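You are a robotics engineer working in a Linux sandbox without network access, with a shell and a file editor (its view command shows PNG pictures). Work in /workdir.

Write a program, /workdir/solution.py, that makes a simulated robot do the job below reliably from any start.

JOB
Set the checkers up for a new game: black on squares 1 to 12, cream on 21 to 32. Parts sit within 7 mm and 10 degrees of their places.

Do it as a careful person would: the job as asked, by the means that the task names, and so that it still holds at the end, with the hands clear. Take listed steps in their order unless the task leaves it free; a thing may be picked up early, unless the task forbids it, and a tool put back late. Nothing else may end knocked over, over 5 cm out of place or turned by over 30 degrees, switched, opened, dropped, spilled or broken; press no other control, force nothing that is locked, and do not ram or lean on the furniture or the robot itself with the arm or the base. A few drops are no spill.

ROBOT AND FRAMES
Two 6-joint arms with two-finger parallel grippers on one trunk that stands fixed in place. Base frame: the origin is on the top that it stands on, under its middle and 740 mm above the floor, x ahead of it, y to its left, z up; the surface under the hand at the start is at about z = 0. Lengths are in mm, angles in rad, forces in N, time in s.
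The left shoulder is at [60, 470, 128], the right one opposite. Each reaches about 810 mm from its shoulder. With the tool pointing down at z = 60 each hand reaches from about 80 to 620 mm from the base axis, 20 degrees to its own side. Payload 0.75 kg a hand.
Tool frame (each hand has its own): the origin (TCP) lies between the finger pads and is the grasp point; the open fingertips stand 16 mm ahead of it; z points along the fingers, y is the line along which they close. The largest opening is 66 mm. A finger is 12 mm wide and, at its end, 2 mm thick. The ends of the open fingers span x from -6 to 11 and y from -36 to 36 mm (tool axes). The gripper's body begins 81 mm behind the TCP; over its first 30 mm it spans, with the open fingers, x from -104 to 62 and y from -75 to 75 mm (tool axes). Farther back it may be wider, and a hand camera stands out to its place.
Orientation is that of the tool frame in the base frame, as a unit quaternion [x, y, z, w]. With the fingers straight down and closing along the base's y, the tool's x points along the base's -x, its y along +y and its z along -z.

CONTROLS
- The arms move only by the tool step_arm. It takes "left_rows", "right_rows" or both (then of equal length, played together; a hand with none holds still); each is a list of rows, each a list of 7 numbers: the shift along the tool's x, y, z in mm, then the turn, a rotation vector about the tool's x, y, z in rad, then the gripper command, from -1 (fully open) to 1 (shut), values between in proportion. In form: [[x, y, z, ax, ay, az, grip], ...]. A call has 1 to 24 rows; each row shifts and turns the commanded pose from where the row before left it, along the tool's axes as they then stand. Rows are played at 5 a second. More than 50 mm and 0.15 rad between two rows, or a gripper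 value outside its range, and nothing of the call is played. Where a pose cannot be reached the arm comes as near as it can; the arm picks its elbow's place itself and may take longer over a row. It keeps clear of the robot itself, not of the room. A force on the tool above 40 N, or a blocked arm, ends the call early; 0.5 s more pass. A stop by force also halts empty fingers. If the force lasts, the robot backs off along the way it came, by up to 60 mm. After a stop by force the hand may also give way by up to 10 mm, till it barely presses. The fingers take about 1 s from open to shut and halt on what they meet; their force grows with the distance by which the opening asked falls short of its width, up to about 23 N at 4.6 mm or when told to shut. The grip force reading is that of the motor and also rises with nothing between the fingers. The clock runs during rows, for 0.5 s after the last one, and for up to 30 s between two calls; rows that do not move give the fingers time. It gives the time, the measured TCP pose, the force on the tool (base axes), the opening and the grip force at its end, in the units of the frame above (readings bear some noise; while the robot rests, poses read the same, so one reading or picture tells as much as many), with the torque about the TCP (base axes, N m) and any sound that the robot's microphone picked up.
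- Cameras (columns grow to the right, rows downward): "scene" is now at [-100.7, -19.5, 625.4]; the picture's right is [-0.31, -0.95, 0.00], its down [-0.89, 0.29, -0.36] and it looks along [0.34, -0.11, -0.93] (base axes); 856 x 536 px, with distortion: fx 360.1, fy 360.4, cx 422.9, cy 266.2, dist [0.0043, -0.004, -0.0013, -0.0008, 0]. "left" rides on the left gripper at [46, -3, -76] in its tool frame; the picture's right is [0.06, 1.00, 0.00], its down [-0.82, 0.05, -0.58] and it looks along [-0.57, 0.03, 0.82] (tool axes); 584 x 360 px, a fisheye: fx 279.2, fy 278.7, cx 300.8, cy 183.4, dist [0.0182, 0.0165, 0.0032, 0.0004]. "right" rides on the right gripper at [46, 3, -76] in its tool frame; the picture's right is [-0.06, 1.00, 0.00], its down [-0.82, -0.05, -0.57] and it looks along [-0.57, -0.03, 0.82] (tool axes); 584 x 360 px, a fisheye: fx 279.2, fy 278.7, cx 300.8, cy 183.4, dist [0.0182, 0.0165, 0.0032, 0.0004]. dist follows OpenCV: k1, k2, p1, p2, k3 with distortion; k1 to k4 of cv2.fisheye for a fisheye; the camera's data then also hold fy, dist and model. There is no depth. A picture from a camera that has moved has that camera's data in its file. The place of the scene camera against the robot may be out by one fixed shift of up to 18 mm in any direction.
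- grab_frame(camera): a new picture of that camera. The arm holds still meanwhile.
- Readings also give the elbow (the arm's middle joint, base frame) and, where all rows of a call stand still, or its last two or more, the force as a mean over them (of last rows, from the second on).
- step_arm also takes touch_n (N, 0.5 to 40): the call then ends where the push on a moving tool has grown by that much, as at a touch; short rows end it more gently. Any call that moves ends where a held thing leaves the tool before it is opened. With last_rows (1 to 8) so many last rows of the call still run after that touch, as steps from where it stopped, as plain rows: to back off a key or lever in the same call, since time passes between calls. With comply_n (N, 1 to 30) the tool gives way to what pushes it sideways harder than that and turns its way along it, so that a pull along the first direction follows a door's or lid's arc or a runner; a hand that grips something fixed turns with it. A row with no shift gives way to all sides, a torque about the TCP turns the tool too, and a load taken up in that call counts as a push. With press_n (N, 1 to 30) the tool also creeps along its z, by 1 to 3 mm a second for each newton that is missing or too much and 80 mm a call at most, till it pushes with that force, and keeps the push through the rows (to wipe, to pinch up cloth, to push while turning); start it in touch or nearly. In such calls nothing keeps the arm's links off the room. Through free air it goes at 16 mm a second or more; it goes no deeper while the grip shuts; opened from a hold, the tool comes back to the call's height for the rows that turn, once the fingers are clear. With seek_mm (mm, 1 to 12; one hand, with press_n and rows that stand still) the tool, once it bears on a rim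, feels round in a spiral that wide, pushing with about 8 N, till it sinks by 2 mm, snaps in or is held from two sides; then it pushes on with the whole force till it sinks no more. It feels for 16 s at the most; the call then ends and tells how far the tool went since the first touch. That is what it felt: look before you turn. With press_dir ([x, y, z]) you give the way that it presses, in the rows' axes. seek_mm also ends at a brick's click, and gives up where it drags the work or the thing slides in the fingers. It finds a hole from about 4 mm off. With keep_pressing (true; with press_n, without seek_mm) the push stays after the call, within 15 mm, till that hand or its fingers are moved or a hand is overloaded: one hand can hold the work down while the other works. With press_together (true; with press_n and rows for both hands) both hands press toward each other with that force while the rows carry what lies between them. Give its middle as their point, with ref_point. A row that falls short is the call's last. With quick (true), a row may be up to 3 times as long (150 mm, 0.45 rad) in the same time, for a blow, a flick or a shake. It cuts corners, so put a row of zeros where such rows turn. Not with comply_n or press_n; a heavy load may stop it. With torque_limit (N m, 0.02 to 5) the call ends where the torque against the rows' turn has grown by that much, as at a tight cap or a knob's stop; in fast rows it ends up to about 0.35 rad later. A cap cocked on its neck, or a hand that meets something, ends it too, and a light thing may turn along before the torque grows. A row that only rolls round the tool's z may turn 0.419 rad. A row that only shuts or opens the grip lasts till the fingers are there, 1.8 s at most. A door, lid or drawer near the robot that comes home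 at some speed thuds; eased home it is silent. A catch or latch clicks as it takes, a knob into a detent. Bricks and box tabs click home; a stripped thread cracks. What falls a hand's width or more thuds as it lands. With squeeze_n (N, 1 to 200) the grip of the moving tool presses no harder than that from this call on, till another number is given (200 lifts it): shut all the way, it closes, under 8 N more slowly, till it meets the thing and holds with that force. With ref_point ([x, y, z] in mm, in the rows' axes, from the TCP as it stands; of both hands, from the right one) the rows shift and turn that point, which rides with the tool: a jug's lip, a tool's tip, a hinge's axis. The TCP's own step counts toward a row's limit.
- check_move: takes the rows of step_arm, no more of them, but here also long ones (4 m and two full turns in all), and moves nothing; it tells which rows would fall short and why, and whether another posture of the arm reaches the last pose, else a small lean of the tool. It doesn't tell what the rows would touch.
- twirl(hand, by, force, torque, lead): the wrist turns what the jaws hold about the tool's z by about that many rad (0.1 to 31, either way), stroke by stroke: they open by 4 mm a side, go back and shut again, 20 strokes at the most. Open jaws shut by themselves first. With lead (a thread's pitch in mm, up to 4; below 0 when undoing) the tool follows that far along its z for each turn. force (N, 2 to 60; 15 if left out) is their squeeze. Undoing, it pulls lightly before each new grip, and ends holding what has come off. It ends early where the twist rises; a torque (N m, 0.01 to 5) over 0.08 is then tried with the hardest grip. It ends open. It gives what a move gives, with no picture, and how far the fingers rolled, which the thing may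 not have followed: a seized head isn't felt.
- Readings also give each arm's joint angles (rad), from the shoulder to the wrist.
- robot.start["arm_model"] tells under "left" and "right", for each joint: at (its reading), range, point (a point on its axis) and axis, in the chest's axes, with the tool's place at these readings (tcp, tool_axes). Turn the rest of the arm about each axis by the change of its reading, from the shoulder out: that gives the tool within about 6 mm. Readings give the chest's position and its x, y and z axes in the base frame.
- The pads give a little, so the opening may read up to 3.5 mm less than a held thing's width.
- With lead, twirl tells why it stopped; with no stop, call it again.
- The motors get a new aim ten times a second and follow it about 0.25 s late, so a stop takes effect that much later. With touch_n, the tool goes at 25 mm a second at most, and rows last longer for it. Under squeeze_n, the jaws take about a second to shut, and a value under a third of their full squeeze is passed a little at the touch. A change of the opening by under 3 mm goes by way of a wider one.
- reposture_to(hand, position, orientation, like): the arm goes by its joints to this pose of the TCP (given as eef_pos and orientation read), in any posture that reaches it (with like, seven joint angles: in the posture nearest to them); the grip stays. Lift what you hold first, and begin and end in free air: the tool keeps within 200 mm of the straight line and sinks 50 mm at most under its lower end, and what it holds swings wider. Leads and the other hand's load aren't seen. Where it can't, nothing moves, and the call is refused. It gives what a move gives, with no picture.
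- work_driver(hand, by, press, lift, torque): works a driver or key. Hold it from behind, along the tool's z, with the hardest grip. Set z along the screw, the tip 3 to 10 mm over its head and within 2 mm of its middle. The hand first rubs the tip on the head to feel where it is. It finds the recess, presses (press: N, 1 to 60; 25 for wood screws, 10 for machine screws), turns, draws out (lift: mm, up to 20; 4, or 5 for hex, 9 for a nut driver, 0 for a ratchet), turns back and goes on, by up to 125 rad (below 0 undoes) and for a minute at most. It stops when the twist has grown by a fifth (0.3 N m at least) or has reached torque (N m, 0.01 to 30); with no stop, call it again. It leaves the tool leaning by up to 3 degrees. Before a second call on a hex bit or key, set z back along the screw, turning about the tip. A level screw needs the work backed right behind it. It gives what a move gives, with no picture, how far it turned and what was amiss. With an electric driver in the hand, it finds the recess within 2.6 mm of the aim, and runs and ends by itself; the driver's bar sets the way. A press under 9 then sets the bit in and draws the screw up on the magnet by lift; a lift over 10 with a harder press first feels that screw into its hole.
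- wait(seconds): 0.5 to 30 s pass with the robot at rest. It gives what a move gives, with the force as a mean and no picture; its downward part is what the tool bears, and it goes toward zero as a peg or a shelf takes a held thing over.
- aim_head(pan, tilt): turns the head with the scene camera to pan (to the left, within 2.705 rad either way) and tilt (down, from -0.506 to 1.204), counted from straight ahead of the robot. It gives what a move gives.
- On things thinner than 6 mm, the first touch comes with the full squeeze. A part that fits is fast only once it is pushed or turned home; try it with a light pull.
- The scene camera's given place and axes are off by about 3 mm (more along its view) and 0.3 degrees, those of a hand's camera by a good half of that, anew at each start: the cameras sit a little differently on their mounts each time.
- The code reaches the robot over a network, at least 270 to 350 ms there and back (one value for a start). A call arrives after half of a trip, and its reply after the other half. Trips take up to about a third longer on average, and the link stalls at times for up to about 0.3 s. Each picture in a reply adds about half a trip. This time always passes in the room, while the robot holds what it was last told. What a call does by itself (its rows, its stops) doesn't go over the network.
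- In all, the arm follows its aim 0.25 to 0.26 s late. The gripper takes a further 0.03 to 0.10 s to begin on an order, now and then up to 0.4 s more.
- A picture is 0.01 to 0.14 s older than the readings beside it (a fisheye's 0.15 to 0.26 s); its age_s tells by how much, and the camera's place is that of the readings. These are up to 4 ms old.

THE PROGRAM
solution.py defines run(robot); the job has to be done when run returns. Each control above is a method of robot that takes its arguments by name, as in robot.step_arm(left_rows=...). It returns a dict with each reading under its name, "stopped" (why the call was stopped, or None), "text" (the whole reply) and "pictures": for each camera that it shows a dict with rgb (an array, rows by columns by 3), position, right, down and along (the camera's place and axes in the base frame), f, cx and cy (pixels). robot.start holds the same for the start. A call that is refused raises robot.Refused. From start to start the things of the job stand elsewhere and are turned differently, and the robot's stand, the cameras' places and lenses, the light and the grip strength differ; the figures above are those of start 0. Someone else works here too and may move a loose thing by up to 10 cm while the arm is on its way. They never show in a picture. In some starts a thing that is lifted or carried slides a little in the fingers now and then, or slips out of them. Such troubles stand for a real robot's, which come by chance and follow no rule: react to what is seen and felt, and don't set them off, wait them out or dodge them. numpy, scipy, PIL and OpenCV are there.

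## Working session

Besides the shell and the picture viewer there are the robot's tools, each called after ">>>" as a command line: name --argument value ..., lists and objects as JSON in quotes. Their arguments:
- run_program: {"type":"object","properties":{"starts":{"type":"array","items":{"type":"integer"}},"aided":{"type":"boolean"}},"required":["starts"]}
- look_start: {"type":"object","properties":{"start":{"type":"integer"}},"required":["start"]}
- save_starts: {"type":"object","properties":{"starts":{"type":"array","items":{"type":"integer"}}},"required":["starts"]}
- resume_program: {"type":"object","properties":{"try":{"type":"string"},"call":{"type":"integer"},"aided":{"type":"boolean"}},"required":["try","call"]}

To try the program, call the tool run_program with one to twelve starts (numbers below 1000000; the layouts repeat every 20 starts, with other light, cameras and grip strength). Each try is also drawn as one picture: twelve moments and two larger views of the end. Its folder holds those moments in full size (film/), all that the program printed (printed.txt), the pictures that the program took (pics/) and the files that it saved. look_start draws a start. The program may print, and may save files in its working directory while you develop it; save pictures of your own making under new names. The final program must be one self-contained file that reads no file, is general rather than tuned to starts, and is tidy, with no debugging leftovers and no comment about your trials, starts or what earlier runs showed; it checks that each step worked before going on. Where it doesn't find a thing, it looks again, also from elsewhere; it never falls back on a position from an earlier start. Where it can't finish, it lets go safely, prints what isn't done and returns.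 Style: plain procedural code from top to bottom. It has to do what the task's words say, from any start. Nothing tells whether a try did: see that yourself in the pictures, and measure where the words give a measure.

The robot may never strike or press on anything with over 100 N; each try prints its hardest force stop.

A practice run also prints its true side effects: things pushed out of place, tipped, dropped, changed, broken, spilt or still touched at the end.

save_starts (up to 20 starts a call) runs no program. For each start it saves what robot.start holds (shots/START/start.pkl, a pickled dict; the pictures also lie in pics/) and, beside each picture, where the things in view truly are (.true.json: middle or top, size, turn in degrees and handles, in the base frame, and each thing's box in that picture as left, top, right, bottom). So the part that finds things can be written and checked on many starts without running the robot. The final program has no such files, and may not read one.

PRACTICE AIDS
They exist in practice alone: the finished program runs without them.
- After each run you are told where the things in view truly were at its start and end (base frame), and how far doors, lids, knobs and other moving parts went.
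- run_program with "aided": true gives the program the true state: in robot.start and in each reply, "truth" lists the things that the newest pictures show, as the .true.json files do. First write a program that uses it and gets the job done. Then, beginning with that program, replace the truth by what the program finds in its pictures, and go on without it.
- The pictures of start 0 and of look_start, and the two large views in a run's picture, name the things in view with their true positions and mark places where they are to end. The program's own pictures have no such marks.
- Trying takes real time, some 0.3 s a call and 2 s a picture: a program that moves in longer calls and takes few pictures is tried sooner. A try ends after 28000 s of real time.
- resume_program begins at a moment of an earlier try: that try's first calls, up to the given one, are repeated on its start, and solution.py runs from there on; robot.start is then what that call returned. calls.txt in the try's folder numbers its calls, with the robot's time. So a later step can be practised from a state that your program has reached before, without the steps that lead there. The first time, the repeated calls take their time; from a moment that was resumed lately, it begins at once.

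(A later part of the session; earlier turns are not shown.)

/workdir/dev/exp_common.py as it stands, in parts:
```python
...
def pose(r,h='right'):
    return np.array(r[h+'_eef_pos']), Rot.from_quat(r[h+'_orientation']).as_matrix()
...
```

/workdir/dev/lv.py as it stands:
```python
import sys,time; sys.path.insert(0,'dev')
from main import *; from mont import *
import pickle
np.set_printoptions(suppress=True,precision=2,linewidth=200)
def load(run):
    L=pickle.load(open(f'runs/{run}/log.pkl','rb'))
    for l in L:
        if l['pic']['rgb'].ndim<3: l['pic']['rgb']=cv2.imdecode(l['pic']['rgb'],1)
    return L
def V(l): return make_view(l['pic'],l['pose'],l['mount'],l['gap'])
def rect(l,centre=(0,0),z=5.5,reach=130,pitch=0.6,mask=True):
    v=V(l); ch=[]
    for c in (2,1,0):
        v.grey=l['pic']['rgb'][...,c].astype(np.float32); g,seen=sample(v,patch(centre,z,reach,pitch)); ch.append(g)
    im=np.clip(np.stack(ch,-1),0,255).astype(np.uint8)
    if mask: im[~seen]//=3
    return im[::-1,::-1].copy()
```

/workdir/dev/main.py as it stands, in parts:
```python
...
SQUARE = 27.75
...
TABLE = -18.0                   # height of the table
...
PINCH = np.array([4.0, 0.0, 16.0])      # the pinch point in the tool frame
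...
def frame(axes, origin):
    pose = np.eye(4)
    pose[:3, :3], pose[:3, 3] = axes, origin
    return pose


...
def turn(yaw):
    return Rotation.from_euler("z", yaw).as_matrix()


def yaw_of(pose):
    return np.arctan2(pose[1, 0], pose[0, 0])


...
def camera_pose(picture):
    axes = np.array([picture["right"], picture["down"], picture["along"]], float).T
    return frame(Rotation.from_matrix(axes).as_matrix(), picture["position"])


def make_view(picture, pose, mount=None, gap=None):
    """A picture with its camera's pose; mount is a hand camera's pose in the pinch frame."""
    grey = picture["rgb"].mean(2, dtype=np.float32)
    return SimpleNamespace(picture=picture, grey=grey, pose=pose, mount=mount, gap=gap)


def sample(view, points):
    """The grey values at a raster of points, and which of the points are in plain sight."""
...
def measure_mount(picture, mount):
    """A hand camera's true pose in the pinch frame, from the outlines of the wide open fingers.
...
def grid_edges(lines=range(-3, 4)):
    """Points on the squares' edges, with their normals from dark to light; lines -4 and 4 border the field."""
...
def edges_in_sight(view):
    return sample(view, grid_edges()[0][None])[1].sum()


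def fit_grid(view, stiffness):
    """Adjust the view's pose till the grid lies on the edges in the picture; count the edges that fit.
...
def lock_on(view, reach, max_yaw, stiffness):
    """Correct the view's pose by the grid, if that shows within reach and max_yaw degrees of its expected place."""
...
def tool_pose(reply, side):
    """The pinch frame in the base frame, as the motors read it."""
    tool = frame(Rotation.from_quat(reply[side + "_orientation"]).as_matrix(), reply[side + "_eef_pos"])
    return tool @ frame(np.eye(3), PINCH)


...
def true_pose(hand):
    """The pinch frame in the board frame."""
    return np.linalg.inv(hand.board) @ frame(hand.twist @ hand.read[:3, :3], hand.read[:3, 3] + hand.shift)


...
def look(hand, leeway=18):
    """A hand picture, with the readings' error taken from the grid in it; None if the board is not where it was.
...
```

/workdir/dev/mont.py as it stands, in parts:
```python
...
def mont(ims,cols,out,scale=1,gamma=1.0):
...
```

```bash
cd /workdir && python dev/verify.py 044; ls runs/044_start228 runs/044_start228/pics | head -30; ls runs/044_start228/pics/*.png | wc -l
```

```text
044_start220 views 8 men 24 wrong [] max from print 3.6, from lattice 3.3 min face 0.28 board moved 24 mm -1.4 deg surveys 3
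044_start221 views 8 men 24 wrong [] max from print 3.1, from lattice 3.3 min face 0.27 board moved 8 mm -0.8 deg surveys 5
044_start222 views 8 men 24 wrong [] max from print 3.4, from lattice 3.1 min face 0.32 board moved 2 mm 0.8 deg surveys 3
044_start223 views 8 men 24 wrong [] max from print 3.6, from lattice 2.9 min face 0.27 board moved 16 mm 1.0 deg surveys 3
044_start224 views 8 men 24 wrong [] max from print 3.6, from lattice 2.9 min face 0.27 board moved 15 mm -0.7 deg surveys 3
044_start225 views 8 men 24 wrong [] max from print 3.3, from lattice 2.3 min face 0.17 board moved 16 mm -1.2 deg surveys 3
044_start226 views 8 men 24 wrong [] max from print 3.5, from lattice 4.1 min face 0.26 board moved 4 mm -1.5 deg surveys 3
044_start227 views 8 men 24 wrong [] max from print 3.5, from lattice 2.5 min face 0.25 board moved 20 mm 1.7 deg surveys 4
runs/044_start228:
calls.txt
film
film.png
pics
printed.txt
solution.py

runs/044_start228/pics:
000_left.json
000_left.png
000_right.json
000_right.png
000_scene.json
000_scene.png
006_scene.json
006_scene.png
009_right.json
009_right.png
013_right.json
013_right.png
017_right.json
017_right.png
020_right.json
020_right.png
024_right.json
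024_right.png
027_right.json
027_right.png
030_right.json
222Traceback (most recent call last):
  File "/workdir/dev/verify.py", line 31, in <module>
    men=find_men(vs,np.zeros(3),BOARD+5); facing=read_facing(vs,men)
  File "/workdir/dev/main.py", line 347, in find_men
    men = find_rings(views, patch(place, place[2] + MAN_HEIGHT, reach, 0.6), 0.08)
  File "/workdir/dev/main.py", line 327, in find_rings
    rings, face = roundness(arcs / total, pitch, 3, MAN_RADIUS + 0.7), roundness(arcs / total, pitch, 2, 5.5)
                  ~~~~~~~~~^^^^^^^^^^^^^^^^^^^^^^^^^^^^^^^^^^^^^^^^^^
  File "/workdir/dev/main.py", line 311, in roundness
    for n, part in zip((2, 4), arcs))
                   ~~~^^^^^^^^^^^^^^
TypeError: 'float' object is not iterable
```

View /workdir/runs/044_start228/film.png

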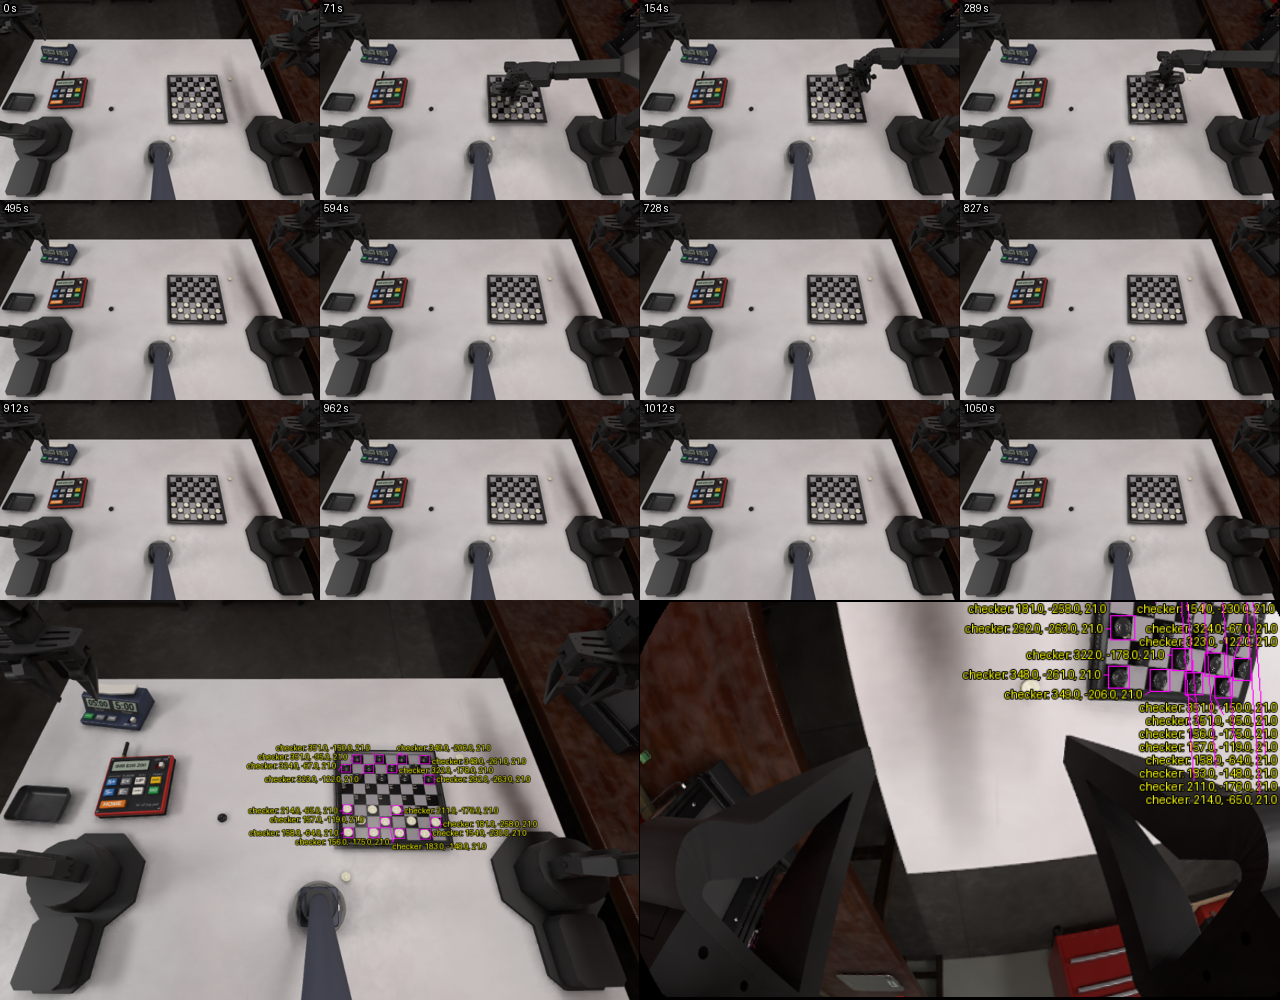

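```bash
cd /workdir && cut -c1-170 runs/044_start228/calls.txt | sed -n '1,12p;255,420p'; cat dev/lv.py; cat dev/debug.py
```

```text
1 1.1 s step_arm
2 2.8 s step_arm
3 4.1 s step_arm
4 6.0 s step_arm
5 6.3 s grab_frame
6 8.2 s check_move
7 11.3 s step_arm
8 11.7 s grab_frame
9 12.2 s check_move
10 13.7 s step_arm
11 14.1 s grab_frame
12 14.7 s check_move
255 335.4 s step_arm
256 338.1 s step_arm
257 339.7 s step_arm
258 341.2 s step_arm
259 341.6 s check_move
260 343.4 s step_arm
261 343.8 s grab_frame
262 345.4 s step_arm
263 347.3 s step_arm
264 348.8 s step_arm
265 350.0 s step_arm
266 351.4 s step_arm
267 351.8 s grab_frame
268 353.4 s step_arm
269 354.8 s step_arm
270 356.1 s step_arm
271 357.4 s step_arm
272 358.8 s step_arm
273 360.5 s step_arm
274 362.0 s step_arm
275 362.3 s grab_frame
276 363.0 s check_move
277 364.5 s step_arm
278 364.8 s grab_frame
279 366.8 s step_arm
280 368.5 s step_arm
281 369.8 s step_arm
282 371.1 s step_arm
283 371.4 s grab_frame
284 373.1 s step_arm
285 374.4 s step_arm
286 375.6 s step_arm
287 378.1 s step_arm
288 379.8 s step_arm
289 381.1 s step_arm
290 381.4 s check_move
291 383.4 s step_arm
292 383.8 s grab_frame
293 385.4 s step_arm
294 387.1 s step_arm
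295 388.8 s step_arm
296 390.0 s step_arm
297 391.3 s step_arm
298 391.7 s grab_frame
299 393.3 s step_arm
300 394.6 s step_arm
301 395.9 s step_arm
302 397.2 s step_arm
303 398.8 s step_arm
304 400.5 s step_arm
305 402.0 s step_arm
306 402.4 s grab_frame
307 404.4 s step_arm
308 407.2 s step_arm
309 407.6 s grab_frame
310 409.2 s check_move
311 412.3 s step_arm
312 412.7 s grab_frame
313 413.4 s check_move
314 415.5 s step_arm
315 415.8 s grab_frame
316 416.5 s check_move
317 418.0 s step_arm
318 418.3 s grab_frame
319 418.9 s check_move
320 420.5 s step_arm
321 420.9 s grab_frame
322 422.4 s step_arm
323 425.7 s step_arm
324 426.1 s grab_frame
325 427.7 s check_move
326 430.8 s step_arm
327 431.2 s grab_frame
328 432.0 s check_move
329 434.2 s step_arm
330 434.6 s grab_frame
331 435.3 s check_move
332 436.8 s step_arm
333 437.2 s grab_frame
334 438.7 s step_arm
335 442.4 s step_arm
336 442.7 s grab_frame
337 444.3 s check_move
338 447.4 s step_arm
339 447.9 s grab_frame
340 448.7 s check_move
341 451.0 s step_arm
342 451.4 s grab_frame
343 452.0 s check_move
344 453.4 s step_arm
345 453.8 s grab_frame
346 455.4 s step_arm
347 459.0 s step_arm
348 459.4 s grab_frame
349 461.1 s check_move
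350 464.2 s step_arm
351 464.5 s grab_frame
352 465.3 s check_move
353 467.7 s step_arm
354 468.0 s grab_frame
355 468.7 s check_move
356 470.2 s step_arm
357 470.6 s grab_frame
358 471.3 s check_move
359 472.8 s step_arm
360 473.2 s grab_frame
361 474.7 s step_arm
362 478.5 s step_arm
363 478.9 s grab_frame
364 480.3 s check_move
365 483.4 s step_arm
366 483.8 s grab_frame
367 484.5 s check_move
368 486.8 s step_arm
369 487.2 s grab_frame
370 487.8 s check_move
371 489.3 s step_arm
372 489.6 s grab_frame
373 491.2 s step_arm
374 494.8 s step_arm
375 495.2 s grab_frame
376 496.7 s check_move
377 499.8 s step_arm
378 500.1 s grab_frame
379 500.9 s check_move
380 503.2 s step_arm
381 503.5 s grab_frame
382 504.2 s check_move
383 505.9 s step_arm
384 506.3 s grab_frame
385 507.9 s step_arm
386 511.5 s step_arm
387 512.0 s grab_frame
388 513.4 s check_move
389 516.6 s step_arm
390 517.0 s grab_frame
391 517.7 s check_move
392 519.8 s step_arm
393 520.2 s grab_frame
394 520.9 s check_move
395 522.4 s step_arm
396 522.8 s grab_frame
397 524.3 s step_arm
398 527.7 s step_arm
399 528.1 s grab_frame
400 529.6 s check_move
401 532.7 s step_arm
402 533.1 s grab_frame
403 533.8 s check_move
404 536.1 s step_arm
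405 536.4 s grab_frame
406 537.2 s check_move
407 538.7 s step_arm
408 539.1 s grab_frame
409 540.8 s step_arm
410 544.4 s step_arm
411 544.8 s grab_frame
412 546.2 s check_move
413 549.4 s step_arm
414 549.8 s grab_frame
415 550.5 s check_move
416 552.9 s step_arm
417 553.2 s grab_frame
418 554.0 s check_move
419 555.5 s step_arm
420 555.9 s grab_frame
import sys,time; sys.path.insert(0,'dev')
from main import *; from mont import *
import pickle
np.set_printoptions(suppress=True,precision=2,linewidth=200)
def load(run):
    L=pickle.load(open(f'runs/{run}/log.pkl','rb'))
    for l in L:
        if l['pic']['rgb'].ndim<3: l['pic']['rgb']=cv2.imdecode(l['pic']['rgb'],1)
    return L
def V(l): return make_view(l['pic'],l['pose'],l['mount'],l['gap'])
def rect(l,centre=(0,0),z=5.5,reach=130,pitch=0.6,mask=True):
    v=V(l); ch=[]
    for c in (2,1,0):
        v.grey=l['pic']['rgb'][...,c].astype(np.float32); g,seen=sample(v,patch(centre,z,reach,pitch)); ch.append(g)
    im=np.clip(np.stack(ch,-1),0,255).astype(np.uint8)
    if mask: im[~seen]//=3
    return im[::-1,::-1].copy()


# ======== debugging wrapper (development only)
import pickle, time, traceback
np.set_printoptions(suppress=True, precision=1, linewidth=200)
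LOG=[]; TXT=[]; DEPTH=[0]; NCALL=[0]
def say(*a):
    TXT.append('%3d '%NCALL[0]+'  '*DEPTH[0]+' '.join(str(x) for x in a))
def fm(m):
    return None if m is None else '%s(%.1f,%.1f,%.0f|%.2f,%.2f)'%((m.colour or 'X')[0],*m.place,getattr(m,'strength',0),getattr(m,'face',0))
def fa(x):
    if isinstance(x,SimpleNamespace):
        if hasattr(x,'colour'): return fm(x)
        if hasattr(x,'picture'): return 'view'
        return ''
    if isinstance(x,(list,tuple)) and len(x) and isinstance(x[0],SimpleNamespace): return '['+' '.join(fa(i) for i in x)+']'
    if isinstance(x,(float,np.floating)): return '%.2f'%x
    if isinstance(x,np.ndarray) and x.shape==(4,4): return 'pose%s'%x[:3,3]
    return str(x)
def wrapf(name,enter=False,args=True):
    f=globals()[name]
    def g(*a,**k):
        s=' '.join(fa(x) for x in a if not (isinstance(x,list) and len(x)>5)) if args else ''
        if enter: say('>',name,s)
        DEPTH[0]+=enter
        try: r=f(*a,**k)
        finally: DEPTH[0]-=enter
        say('<' if enter else '',name,'' if enter else s,'=',fa(r))
        return r
    globals()[name]=g
for n in ('survey','pick_up','put_down','sight_man','descend','inspect','fetch','search_table','draw_board'): wrapf(n,True)
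for n in ('next_move','choose_yaw','held_offset','find_board','calibrate','as_expected','find_on_edge','whats_left'): wrapf(n)
wrapf('measure_mount',args=False)
_fm=find_men
def find_men(views,place,reach=50):
    r=_fm(views,place,reach)
    if reach==50 or len(views)>1: say('find_men',place,'=',fa(r))
    return r
_bs=find_bare_spots
def find_bare_spots(*a):
    r=_bs(*a); say('bare',' '.join('%.0f,%.0f'%tuple(p[:2]) for p in r)); return r
_drive=drive
def drive(hand,goal,stride=30,**o):
    a=hand.aim; r=_drive(hand,goal,stride,**o)
    if hand.board is not None:
        P=true_pose(hand); tilt=np.degrees(P[:2,2])
        say('drive',(goal-a)[:3,3],'-> at',P[:3,3],'tip %.1f'%tip_height(hand),'lag',(hand.read-hand.aim)[:3,3],'tilt',tilt,'gap %.1f'%hand.gap,'push %.1f'%hand.push,'' if r else 'STOPPED')
    return r
_look=look
def look(hand,*a):
    old=hand.shift; v=_look(hand,*a); pic=LAST[0]
    vv=v or make_view(pic,true_pose(hand)@hand.mount,hand.mount,hand.gap)
    say('look #%d'%len(LOG),'LOST' if v is None else '','n',edges_in_sight(vv),'at',true_pose(hand)[:3,3],'tip %.1f'%tip_height(hand),'dshift',hand.shift-old,'twist',np.degrees(Rotation.from_matrix(hand.twist).as_rotvec()))
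    LOG.append(dict(pic=pic,pose=vv.pose,ok=v is not None,mount=hand.mount,gap=hand.gap,board=hand.board,call=NCALL[0]))
    return v
LAST=[None]
class Spy:
    def __init__(s,r): s.r=r; s.start=r.start; s.Refused=r.Refused
    def __getattr__(s,n):
        f=getattr(s.r,n)
        def g(**k):
            NCALL[0]+=1
            out=f(**k)
            if n=='grab_frame': LAST[0]=out['pictures'][k['camera']]
            if out.get('stopped'): say('!! stopped:',out['stopped'])
            if 'out of reach' in out.get('text','') and n=='step_arm': say('!! short',[l for l in out['text'].split('\n') if 'out of reach' in l])
            if n=='check_move' and 'short' in out['text']: say('!! check',out['text'][:200].replace('\n',' | '))
            for key in out:
                if 'sound' in key or 'heard' in key: say('!!',key,out[key])
            return out
        return g
_run=run
def run(robot):
    try: _run(Spy(robot))
    except Exception: print(traceback.format_exc()[-900:])
    open('trace.txt','w').write('\n'.join(TXT)+'\n')
    pickle.dump([{k:v for k,v in l.items() if k!='pic'}|{'pic':{k:(cv2.imencode('.jpg',v,[1,97])[1] if k=='rgb' else v) for k,v in l['pic'].items()}} for l in LOG],open('log.pkl','wb'))
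    print('calls',NCALL[0],'surveys',sum('> survey' in t for t in TXT),'picks',sum('> pick_up' in t for t in TXT),'fails',sum(t.endswith('= False') and ('< pick_up' in t or '< put_down' in t) for t in TXT),'cpu %.0f'%time.process_time())
```

```bash
cd /workdir && cat dev/mont.py; ls runs/044_start228/pics/*.png | sed 's/.*\///' | tr '\n' ' ' | cut -c1-2600
```

```text
import sys, cv2, numpy as np
def mont(ims,cols,out,scale=1,gamma=1.0):
    ims=[cv2.resize(i,None,fx=scale,fy=scale,interpolation=cv2.INTER_CUBIC) if scale!=1 else i for i in ims]
    h=max(i.shape[0] for i in ims); w=max(i.shape[1] for i in ims)
    rows=(len(ims)+cols-1)//cols
    M=np.zeros((rows*h,cols*w,3),np.uint8)
    for k,i in enumerate(ims):
        if i.ndim==2: i=cv2.cvtColor(i,cv2.COLOR_GRAY2BGR)
        if gamma!=1: i=(255*(i/255.)**gamma).astype(np.uint8)
        M[k//cols*h:k//cols*h+i.shape[0],k%cols*w:k%cols*w+i.shape[1]]=i
    cv2.imwrite(out,M)
000_left.png 000_right.png 000_scene.png 006_scene.png 009_right.png 013_right.png 017_right.png 020_right.png 024_right.png 027_right.png 030_right.png 034_right.png 037_right.png 041_right.png 044_right.png 048_right.png 054_right.png 065_right.png 072_right.png 081_right.png 084_right.png 089_right.png 100_right.png 108_right.png 117_right.png 120_right.png 125_right.png 137_right.png 142_right.png 152_right.png 156_right.png 161_right.png 170_right.png 178_right.png 185_scene.png 188_right.png 191_right.png 194_right.png 198_right.png 201_right.png 204_right.png 207_right.png 211_right.png 214_right.png 216_right.png 220_right.png 225_right.png 235_right.png 242_right.png 248_right.png 251_right.png 257_right.png 267_right.png 273_right.png 281_right.png 284_right.png 288_right.png 298_right.png 304_right.png 313_right.png 316_right.png 321_right.png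 331_right.png 337_right.png 346_right.png 349_scene.png 352_right.png 355_right.png 358_right.png 361_right.png 364_scene.png 367_right.png 370_right.png 373_right.png 376_scene.png 379_right.png 382_right.png 385_right.png 388_scene.png 391_right.png 394_right.png 397_right.png 400_right.png 403_scene.png 406_right.png 409_right.png 412_right.png 415_scene.png 418_right.png 421_right.png 424_right.png 427_scene.png 430_right.png 433_right.png 436_right.png 439_scene.png 442_right.png 445_right.png 448_right.png 451_scene.png 454_right.png 457_right.png 460_right.png 463_scene.png 466_right.png 469_right.png 472_right.png 475_scene.png 478_right.png 481_right.png 484_right.png 487_scene.png 490_right.png 493_right.png 496_right.png 499_scene.png 502_right.png 505_right.png 508_right.png 511_scene.png 514_right.png 517_right.png 520_right.png 523_scene.png 526_right.png 529_right.png 532_right.png 535_scene.png 538_right.png 541_right.png 544_right.png 547_scene.png 550_right.png 553_right.png 556_right.png 559_right.png 562_scene.png 565_right.png 568_right.png 571_right.png 574_scene.png 577_right.png 580_right.png 583_right.png 586_scene.png 589_right.png 592_right.png 595_right.png 598_scene.png 601_right.png 604_right.png 607_right.png 610_scene.png 613_right.png 616_right.png 619_right.png 622_scene.png 625_right.png 628_right.png 631_right.png 634_scene.png 637_right.png 640_right.png 643_right.png 646_scene.png 649_right.png 652_right.png 655_right.png 658_scene.png 661_right.png 664_right.png 667_right.png 670_scene.png 673_right.png 676_right.png 679_right.png 682_right.png 685_scene.png 688_right.png 691_right.png 694_right.png 697_scene.png 700_right.png 703_right.png 706_right.png 709_scene.p
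```

```bash
cd /workdir && cat > dev/t40.py <<'E'
exec(open('dev/lv.py').read())
d='runs/044_start228/pics/'
names='009_right 013_right 017_right 020_right 188_right 191_right 194_right 198_right 352_right 355_right 358_right 361_right'.split()
ims=[]
for n in names:
    im=cv2.imread(d+n+'.png'); cv2.putText(im,n,(5,18),0,0.6,(0,255,255),2); ims.append(im)
mont(ims,4,'pics/a.png',0.8,0.7)
E
python dev/t40.py
```

```text
(no output)
```

View /workdir/pics/a.png

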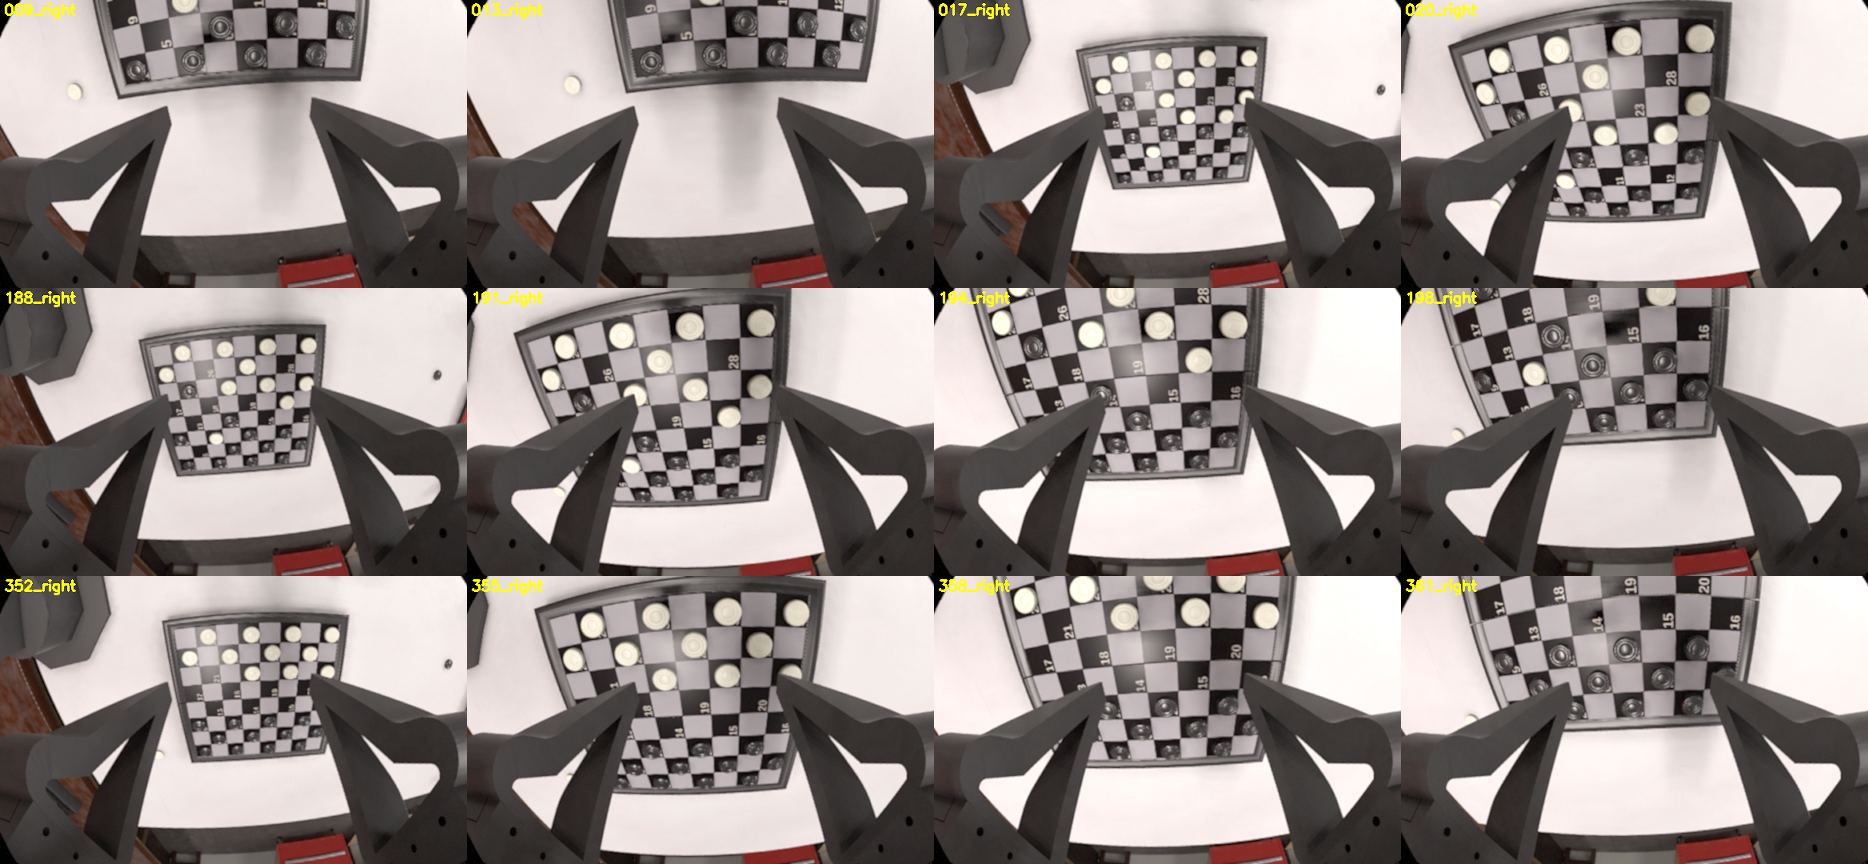

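```bash
cd /workdir && cat > dev/t41.py <<'E'
exec(open('dev/lv.py').read())
import json,glob
import main
d='runs/044_start228/pics/'
def loadpic(n):
    f=d+n+'.png'
    p=json.load(open(f[:-4]+'.json')); p['rgb']=cv2.imread(f)[...,::-1].copy(); return p
def board_of(p):
    v=make_view(p,np.linalg.inv(frame(np.eye(3),[300,0,-TABLE]))@camera_pose(p))
    if not lock_on(v,450,90,2000): return None
    b=camera_pose(p)@np.linalg.inv(v.pose); print('   head z',b[2,3]); return frame(turn(yaw_of(b)),[*b[:2,3],-TABLE])
R=Rotation.from_matrix(np.array([[-0.06,1,0],[-0.82,-0.05,-0.57],[-0.57,-0.03,0.82]]).T).as_matrix()
nom=frame(R,np.array([46,3,-76])-PINCH)
for n in ('009_right','013_right'):
    m=measure_mount(loadpic(n),nom); print(n,None if m is None else m[:3,3],nom[:3,3])
mount=m
hand=SimpleNamespace(robot=None,side='right',mount=mount,nominal_mount=nom,gap=66.)
fs=sorted(f.split('/')[-1][:-4] for f in glob.glob(d+'*.png'))
_lo=main.lock_on
for n in fs:
    k=int(n[:3])
    if not (k==6 or 17<=k<=44 or 185<=k<=214 or 349<=k<=402): continue
    p=loadpic(n)
    if 'scene' in n:
        hand.board=board_of(p); hand.twist=np.eye(3); hand.shift=np.zeros(3); print(n,hand.board[:3,3],np.degrees(yaw_of(hand.board))); first=True; continue
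    main.grab=lambda r,c:p
    hand.read=camera_pose(p)@np.linalg.inv(nom)
    e=true_pose(hand)
    v=make_view(p,e@mount,mount,66.); ok=lock_on(v,60,15,10)
    found=hand.board@v.pose@np.linalg.inv(mount)
    old=hand.shift
    r=look(hand,60 if first else 18); first=False
    print('  ',n,'LOST' if r is None else 'ok','exp',e[:3,3],'wide',ok,'shift',found[:3,3]-hand.read[:3,3],'old',old,'twist',np.degrees(Rotation.from_matrix(found[:3,:3]@hand.read[:3,:3].T).as_rotvec()),edges_in_sight(v),fit_grid(v,10))
E
python dev/t41.py
```

```text
009_right None [ 42.   3. -92.]
013_right None [ 42.   3. -92.]
   head z 4.349145638375944
006_scene [ 247.04 -173.04   18.  ] 0.07896876588169106Traceback (most recent call last):
  File "/workdir/dev/t41.py", line 29, in <module>
    v=make_view(p,e@mount,mount,66.); ok=lock_on(v,60,15,10)
                  ~^~~~~~
ValueError: matmul: Input operand 1 does not have enough dimensions (has 0, gufunc core with signature (n?,k),(k,m?)->(n?,m?) requires 1)
```

>>> save_starts --starts '[228,227]'

```text
shots/228: start.pkl, pics/000_scene.true.json, pics/000_right.true.json, pics/000_left.true.json
shots/227: start.pkl, pics/000_scene.true.json, pics/000_right.true.json, pics/000_left.true.json
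```

```bash
cd /workdir && python - <<'E'
s=open('dev/t41.py').read()
s=s.replace("nom=frame(R,np.array([46,3,-76])-PINCH)","st=pickle.load(open('shots/228/start.pkl','rb')); nom=np.linalg.inv(tool_pose(st,'right'))@camera_pose(st['pictures']['right'])")
open('dev/t41.py','w').write(s)
E
python dev/t41.py
```

```text
009_right None [ 42.61   2.94 -92.25]
013_right [ 43.65   3.38 -91.58] [ 42.61   2.94 -92.25]
   head z 4.349145638375944
006_scene [ 247.04 -173.04   18.  ] 0.07896876588169106
   017_right ok exp [-99.45  -0.05 192.96] wide True shift [-14.01   2.2    0.75] old [0. 0. 0.] twist [ 2.11  0.61 -0.17] 331 228
   020_right ok exp [-77.05  54.84  84.28] wide True shift [-12.78   1.38   0.76] old [-14.01   2.2    0.75] twist [ 2.24  0.63 -0.59] 261 206
   024_right ok exp [-21.13  54.29  84.66] wide True shift [-11.67   1.26   0.34] old [-12.78   1.38   0.76] twist [ 2.28  0.34 -0.5 ] 243 214
   027_right ok exp [33.59 54.24 84.47] wide True shift [-11.28   0.94   0.81] old [-11.67   1.26   0.34] twist [ 2.36 -0.22 -0.4 ] 184 169
   030_right ok exp [87.83 52.85 82.33] wide True shift [-9.92  0.79  0.66] old [-11.28   0.94   0.8 ] twist [ 2.4  -0.27 -0.42] 120 114
   034_right ok exp [ 89.2  -53.74  79.1 ] wide True shift [-8.32 -0.14 -0.05] old [-9.92  0.79  0.66] twist [ 2.47 -0.49 -0.52] 105 96
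   037_right ok exp [ 37.56 -57.36  80.32] wide True shift [-10.19   0.62   0.24] old [-8.32 -0.14 -0.05] twist [ 2.3  -0.78 -0.58] 165 146
   041_right ok exp [-17.67 -56.2   81.95] wide True shift [-10.46   0.75  -0.01] old [-10.19   0.62   0.24] twist [ 2.56 -0.24 -0.62] 218 191
   044_right ok exp [-74.28 -53.82  83.14] wide True shift [-12.06   1.4    0.32] old [-10.46   0.75  -0.01] twist [ 2.36  0.19 -0.58] 252 204
   head z 4.3207259962536
185_scene [ 246.19 -170.89   18.  ] 0.3571983597592151
   188_right ok exp [-102.41    0.5   199.61] wide True shift [-14.39   2.19   0.05] old [0. 0. 0.] twist [ 2.04  0.55 -0.03] 331 222
   191_right ok exp [-75.81  55.74  89.12] wide True shift [-12.72   1.29   1.08] old [-14.39   2.19   0.05] twist [ 2.24  0.63 -0.48] 260 207
   194_right ok exp [-20.55  52.62  86.84] wide True shift [-11.14   0.95   0.72] old [-12.72   1.29   1.08] twist [ 2.28  0.42 -0.41] 241 210
   198_right ok exp [34.49 54.13 85.9 ] wide True shift [-11.49   0.84   0.9 ] old [-11.14   0.95   0.72] twist [ 2.35 -0.18 -0.31] 183 169
   201_right ok exp [90.7  53.23 87.33] wide True shift [-9.59  0.73  1.02] old [-11.49   0.84   0.91] twist [ 2.38 -0.24 -0.29] 115 109
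   204_right ok exp [ 90.5  -53.04  81.96] wide True shift [-9.01  0.25  0.42] old [-9.59  0.73  1.02] twist [ 2.37 -0.85 -0.4 ] 102 95
   207_right ok exp [ 36.7  -54.41  83.57] wide True shift [-9.89  0.72  0.69] old [-9.01  0.25  0.42] twist [ 2.24 -0.73 -0.52] 171 149
   211_right ok exp [-18.73 -53.38  84.59] wide True shift [-10.37   0.55   0.08] old [-9.89  0.72  0.69] twist [ 2.55 -0.3  -0.49] 224 197
   214_right ok exp [-72.85 -52.92  84.88] wide True shift [-11.92   0.94   0.45] old [-10.37   0.55   0.08] twist [ 2.36  0.22 -0.47] 254 210
   head z 5.044046504273297
349_scene [ 245.26 -198.84   18.  ] 89.18821493555906
   352_right ok exp [ -4.96 100.59 198.85] wide True shift [-14.09   0.6    0.49] old [0. 0. 0.] twist [2.49 0.53 0.07] 332 219
   355_right LOST exp [54.24 74.99 88.72] wide True shift [-13.66 -54.1    0.59] old [-14.09   0.6    0.49] twist [ 2.29  0.42 -0.49] 292 221
   358_right LOST exp [52.54 21.86 86.2 ] wide True shift [ 16.   -26.76   0.57] old [-14.09   0.6    0.49] twist [ 2.26  0.37 -0.45] 209 190
   361_right LOST exp [ 54.22 -31.51  86.5 ] wide True shift [ 16.19 -26.94   0.54] old [-14.09   0.6    0.49] twist [ 2.29 -0.32 -0.42] 153 145
   head z 4.916088072688922
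364_scene [ 245.32 -198.89   18.  ] 89.19243297018282
   367_right ok exp [ -4.38  98.92 200.07] wide True shift [-14.39 -53.75   1.33] old [0. 0. 0.] twist [2.18 0.68 0.06] 290 200
   370_right LOST exp [51.68 74.4  86.23] wide True shift [-12.75   1.39   0.79] old [-14.39 -53.75   1.33] twist [ 2.21  0.76 -0.54] 208 154
   373_right LOST exp [54.26 20.68 86.93] wide True shift [ 15.72 -26.72   0.21] old [-14.39 -53.75   1.33] twist [ 2.09  0.42 -0.48] 204 183
   head z 4.7982208424785995
376_scene [ 245.39 -198.92   18.  ] 89.19702908743697
   379_right ok exp [ -7.04 100.35 200.31] wide True shift [-13.7  -55.15   1.78] old [0. 0. 0.] twist [2.5  0.91 0.11] 289 185
   382_right LOST exp [49.35 75.62 86.89] wide True shift [ 14.45 -26.7    0.45] old [-13.7  -55.15   1.78] twist [ 2.1   0.74 -0.48] 246 189
   385_right LOST exp [52.84 20.98 86.49] wide True shift [ 15.6  -26.5    0.33] old [-13.7  -55.15   1.78] twist [ 2.15  0.49 -0.43] 205 182
   head z 5.033084529320718
388_scene [ 245.25 -198.85   18.  ] 89.18228832699914
   391_right ok exp [ -4.19 100.97 199.7 ] wide True shift [-15.87 -53.6    0.69] old [0. 0. 0.] twist [2.17 0.35 0.02] 292 191
   394_right ok exp [52.7  78.5  87.89] wide True shift [-12.83   1.39   0.38] old [-15.87 -53.6    0.69] twist [ 2.17  0.74 -0.55] 207 146
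   397_right LOST exp [54.88 22.39 88.68] wide True shift [ 15.57 -26.71   0.27] old [-14.02 -54.41   0.71] twist [ 2.16  0.5  -0.43] 208 185
   400_right LOST exp [ 53.92 -31.79  87.62] wide True shift [ 15.81 -26.84   0.73] old [-14.02 -54.41   0.71] twist [ 2.37  0.03 -0.28] 165 144
```

```bash
cd /workdir && cat > dev/t42.py <<'E'
exec(open('dev/lv.py').read())
import json,glob,os
def loadpic(f):
    p=json.load(open(f[:-4]+'.json')); p['rgb']=cv2.imread(f)[...,::-1].copy(); return p
def supports(view):
    points, normals = grid_edges(range(-4, 5)); out={}
    for i in range(-2,3):
        for j in range(-2,3):
            shift=SQUARE*np.array([i,j,0]); s=1 if (i+j)%2==0 else -1
            (light, dark), seen = sample(view, np.array([points + 1.5*s * normals, points - 1.5*s * normals]) + shift)
            out[i,j]=np.where(light > 1.1 * dark + 2, 1, -1)[seen.all(0)].sum()
    return out
fs=[f for f in sorted(glob.glob('runs/0[34]*/pics/*_scene.png')) if not f.endswith('000_scene.png')]
print(len(fs))
res=[]
part=int(sys.argv[1])
for f in fs[part::2]:
    if not os.path.exists(f[:-4]+'.json'): continue
    p=loadpic(f); v=make_view(p,np.linalg.inv(frame(np.eye(3),[300,0,-TABLE]))@camera_pose(p))
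    ok=lock_on(v,450,90,2000)
    b=camera_pose(p)@np.linalg.inv(v.pose)
    s=supports(v); o=sorted(s,key=s.get,reverse=True)
    res.append((f,ok,b[:3,3],np.degrees(yaw_of(b)),o[0],s[o[0]],o[1],s[o[1]],v.pose))
pickle.dump(res,open('dev/head%d.pkl'%part,'wb'))
E
ls runs/0[34]*/pics/*_scene.png | wc -l; (timeout 560 python dev/t42.py 0 & timeout 560 python dev/t42.py 1; wait)
```

```text
438
372
372
```

```bash
cd /workdir && grep -n -i -E "stop|force" runs/044_start227/calls.txt runs/044_start227/printed.txt | head; ls runs/044_start227/pics/*.png | sed 's/.*\///;s/.png//' | tr '\n' ' '; echo; ls runs/044_start221/pics/*.png | sed 's/.*\///;s/.png//' | tr '\n' ' '; awk '{printf "%s:%s ", $1, $2}' runs/044_start227/calls.txt | cut -c1-100
```

```text
000_left 000_right 000_scene 006_scene 010_right 013_right 017_right 020_right 023_right 027_right 030_right 034_right 037_right 041_right 045_right 051_right 063_right 070_right 080_right 084_right 090_right 102_right 109_right 118_right 122_right 129_right 139_right 145_right 154_right 159_right 164_right 175_right 181_right 191_right 195_right 201_right 212_right 219_right 227_right 230_right 235_right 245_right 250_right 258_right 261_right 267_right 277_right 284_right 290_right 293_right 299_right 308_right 315_right 322_right 325_right 331_right 341_right 348_right 355_right 358_scene 361_right 364_right 367_right 370_right 373_right 376_right 379_right 383_right 386_right 389_right 393_right 397_right 407_right 414_right 422_right 425_scene 428_right 431_right 434_right 437_right 440_right 443_right 446_right 449_right 452_right 455_right 467_scene 470_right 473_right 476_right 479_right 482_right 485_right 488_right 491_right 494_right 
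000_left 000_right 000_scene 006_scene 010_right 013_right 016_right 020_right 024_right 027_right 031_right 034_right 037_right 041_right 044_right 048_right 051_right 055_right 061_right 072_right 079_right 087_right 090_right 096_right 107_right 114_right 123_right 126_right 132_right 144_right 151_right 160_right 163_right 169_right 181_right 188_right 196_right 199_right 205_right 214_right 221_right 229_right 232_right 239_right 248_right 255_right 262_right 266_right 271_right 281_right 287_right 295_right 298_right 303_right 314_right 320_right 329_right 332_scene 335_right 338_right 341_right 344_right 347_right 350_right 354_right 357_right 360_right 362_right 365_right 371_right 381_scene 384_right 387_right 390_right 393_right 396_right 399_right 402_right 406_right 409_right 411_right 414_right 419_right 424_right 433_right 439_right 448_right 451_scene 454_right 457_right 460_right 463_right 466_right 469_right 472_right 475_right 478_right 481_right 494_scene 497_right 500_right 503_right 506_right 509_right 512_right 515_right 518_right 521_right 524_right 1:1.1 2:5.2 3:6.5 4:8.1 5:8.5 6:10.6 7:13.5 8:13.9 9:14.4 10:17.1 11:17.4 12:18.0 13:20.1 14:20.4 15
```

```bash
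cd /workdir && cat > dev/t43.py <<'E'
import pickle,numpy as np
R=sorted(pickle.load(open('dev/head0.pkl','rb'))+pickle.load(open('dev/head1.pkl','rb')),key=lambda r:r[0])
print(len(R),'not ok',sum(not r[1] for r in R))
for r in R:
    if not r[1] or r[4]!=(0,0) or abs(r[3])>10 : print(r[0][5:],r[1],np.round(r[2]),'%.0f'%r[3],r[4:8])
m=np.array([r[5]-r[7] for r in R if r[1]]); print(np.percentile(m,[0,1,5,25,50,100]))
for r in sorted(R,key=lambda r:r[5]-r[7])[:12]: print(r[0][5:],r[1],np.round(r[2]),'%.0f'%r[3],r[4:8])
E
python dev/t43.py | cut -c1-170 | awk 'NR<14 || NR>34'
```

```text
372 not ok 0
044_start228/pics/349_scene.png True [ 245. -199.    5.] 89 ((1, 0), np.int64(370), (0, 0), np.int64(304))
044_start228/pics/364_scene.png True [ 245. -199.    5.] 89 ((1, 0), np.int64(372), (0, 0), np.int64(304))
044_start228/pics/376_scene.png True [ 245. -199.    5.] 89 ((1, 0), np.int64(370), (0, 0), np.int64(302))
044_start228/pics/388_scene.png True [ 245. -199.    5.] 89 ((1, 0), np.int64(370), (0, 0), np.int64(304))
044_start228/pics/403_scene.png True [ 245. -199.    5.] 89 ((1, 0), np.int64(372), (0, 0), np.int64(304))
044_start228/pics/415_scene.png True [ 245. -199.    5.] 89 ((1, 0), np.int64(370), (0, 0), np.int64(302))
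044_start228/pics/427_scene.png True [ 245. -199.    5.] 89 ((1, 0), np.int64(370), (0, 0), np.int64(304))
044_start228/pics/439_scene.png True [ 245. -199.    5.] -91 ((-1, 0), np.int64(370), (0, 0), np.int64(302))
044_start228/pics/451_scene.png True [ 245. -199.    5.] 89 ((1, 0), np.int64(370), (0, 0), np.int64(306))
044_start228/pics/463_scene.png True [ 245. -199.    5.] 89 ((1, 0), np.int64(372), (0, 0), np.int64(300))
044_start228/pics/475_scene.png True [ 245. -199.    5.] 89 ((1, 0), np.int64(372), (0, 0), np.int64(304))
044_start228/pics/487_scene.png True [ 245. -199.    5.] -91 ((-1, 0), np.int64(372), (0, 0), np.int64(304))
044_start228/pics/757_scene.png True [ 245. -199.    5.] 89 ((1, 0), np.int64(372), (0, 0), np.int64(304))
044_start228/pics/769_scene.png True [ 245. -199.    5.] 89 ((1, 0), np.int64(370), (0, 0), np.int64(304))
044_start228/pics/781_scene.png True [ 245. -199.    5.] 89 ((1, 0), np.int64(370), (0, 0), np.int64(304))
044_start228/pics/793_scene.png True [ 245. -199.    5.] 89 ((1, 0), np.int64(370), (0, 0), np.int64(302))
044_start228/pics/805_scene.png True [ 245. -199.    5.] 89 ((1, 0), np.int64(370), (0, 0), np.int64(302))
044_start228/pics/817_scene.png True [ 245. -199.    5.] 89 ((1, 0), np.int64(372), (0, 0), np.int64(304))
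[58. 60. 62. 66. 68. 80.]
040_start12/pics/006_scene.png True [ 260. -212.    4.] 0 ((0, 0), np.int64(348), (0, -1), np.int64(290))
043_start3/pics/778_scene.png True [ 258. -173.    6.] 2 ((0, 0), np.int64(362), (0, -1), np.int64(304))
044_start226/pics/006_scene.png True [ 260. -167.   12.] -0 ((0, 0), np.int64(350), (1, 0), np.int64(292))
034_start130/pics/006_scene.png True [ 249. -177.   12.] -0 ((0, 0), np.int64(346), (1, 0), np.int64(286))
034_start138/pics/006_scene.png True [ 252. -170.    9.] 0 ((0, 0), np.int64(350), (0, -1), np.int64(290))
035_start136/pics/332_scene.png True [ 372. -172.    9.] 1 ((0, 0), np.int64(354), (-1, 0), np.int64(294))
035_start136/pics/375_scene.png True [ 372. -172.    9.] 1 ((0, 0), np.int64(352), (-1, 0), np.int64(292))
035_start136/pics/419_scene.png True [ 372. -172.    9.] 1 ((0, 0), np.int64(354), (-1, 0), np.int64(294))
035_start136/pics/447_scene.png True [ 370. -171.    8.] 1 ((0, 0), np.int64(346), (-1, 0), np.int64(286))
035_start136/pics/487_scene.png True [ 370. -171.    9.] 1 ((0, 0), np.int64(340), (-1, 0), np.int64(280))
036_start5/pics/251_scene.png True [ 244. -186.    7.] 1 ((0, 0), np.int64(348), (0, -1), np.int64(288))
037_start208/pics/006_scene.png True [ 258. -176.   12.] 0 ((0, 0), np.int64(358), (0, -1), np.int64(298))
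```

```bash
cd /workdir && cat > dev/t44.py <<'E'
exec(open('dev/lv.py').read())
d='runs/%s/pics/'%sys.argv[1]
ims=[]
for n in sys.argv[2:]:
    im=cv2.imread(d+n+'_right.png'); cv2.putText(im,n,(5,18),0,0.6,(0,255,255),2); ims.append(im)
mont(ims,4,'pics/a.png',0.8,0.7)
E
python dev/t44.py 044_start227 361 389 393 397 407 414 422 428 431 452 455 470; sed -n '340,430p' runs/044_start227/calls.txt | tr '\n' ';'
```

```text
340 429.7 s check_move;341 431.2 s step_arm;342 431.5 s grab_frame;343 432.1 s check_move;344 433.5 s step_arm;345 433.9 s grab_frame;346 440.9 s check_move;347 443.2 s step_arm;348 443.6 s grab_frame;349 445.9 s step_arm;350 447.4 s step_arm;351 448.6 s step_arm;352 449.0 s grab_frame;353 450.8 s step_arm;354 452.1 s step_arm;355 453.3 s step_arm;356 453.7 s grab_frame;357 455.2 s step_arm;358 456.4 s step_arm;359 458.5 s step_arm;360 461.7 s step_arm;361 463.4 s step_arm;362 465.1 s step_arm;363 465.4 s check_move;364 467.5 s step_arm;365 467.8 s grab_frame;366 469.5 s step_arm;367 470.7 s step_arm;368 472.5 s step_arm;369 474.1 s step_arm;370 475.3 s step_arm;371 476.6 s step_arm;372 476.9 s grab_frame;373 478.5 s step_arm;374 479.7 s step_arm;375 481.0 s step_arm;376 482.4 s step_arm;377 484.0 s step_arm;378 485.3 s step_arm;379 485.6 s grab_frame;380 487.6 s step_arm;381 490.1 s step_arm;382 490.4 s grab_frame;383 491.8 s check_move;384 494.9 s step_arm;385 495.3 s grab_frame;386 495.9 s check_move;387 498.0 s step_arm;388 498.4 s grab_frame;389 499.0 s check_move;390 500.4 s step_arm;391 500.8 s grab_frame;392 501.4 s check_move;393 502.9 s step_arm;394 503.3 s grab_frame;395 503.8 s check_move;396 505.3 s step_arm;397 505.6 s grab_frame;398 506.2 s check_move;399 508.1 s step_arm;400 508.5 s grab_frame;401 509.1 s check_move;402 510.5 s step_arm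;403 510.8 s grab_frame;404 511.4 s check_move;405 512.9 s step_arm;406 513.4 s grab_frame;407 514.0 s check_move;408 515.5 s step_arm;409 515.8 s grab_frame;410 523.8 s step_arm;411 524.1 s grab_frame;412 525.7 s step_arm;413 527.9 s step_arm;414 529.4 s step_arm;415 530.6 s step_arm;416 532.7 s step_arm;417 535.0 s step_arm;418 537.3 s step_arm;419 539.0 s step_arm;420 540.5 s step_arm;421 542.1 s step_arm;422 545.0 s step_arm;423 545.4 s grab_frame;424 546.9 s check_move;425 549.9 s step_arm;426 550.2 s grab_frame;427 550.8 s check_move;428 552.9 s step_arm;429 553.2 s grab_frame;430 553.8 s check_move;
```

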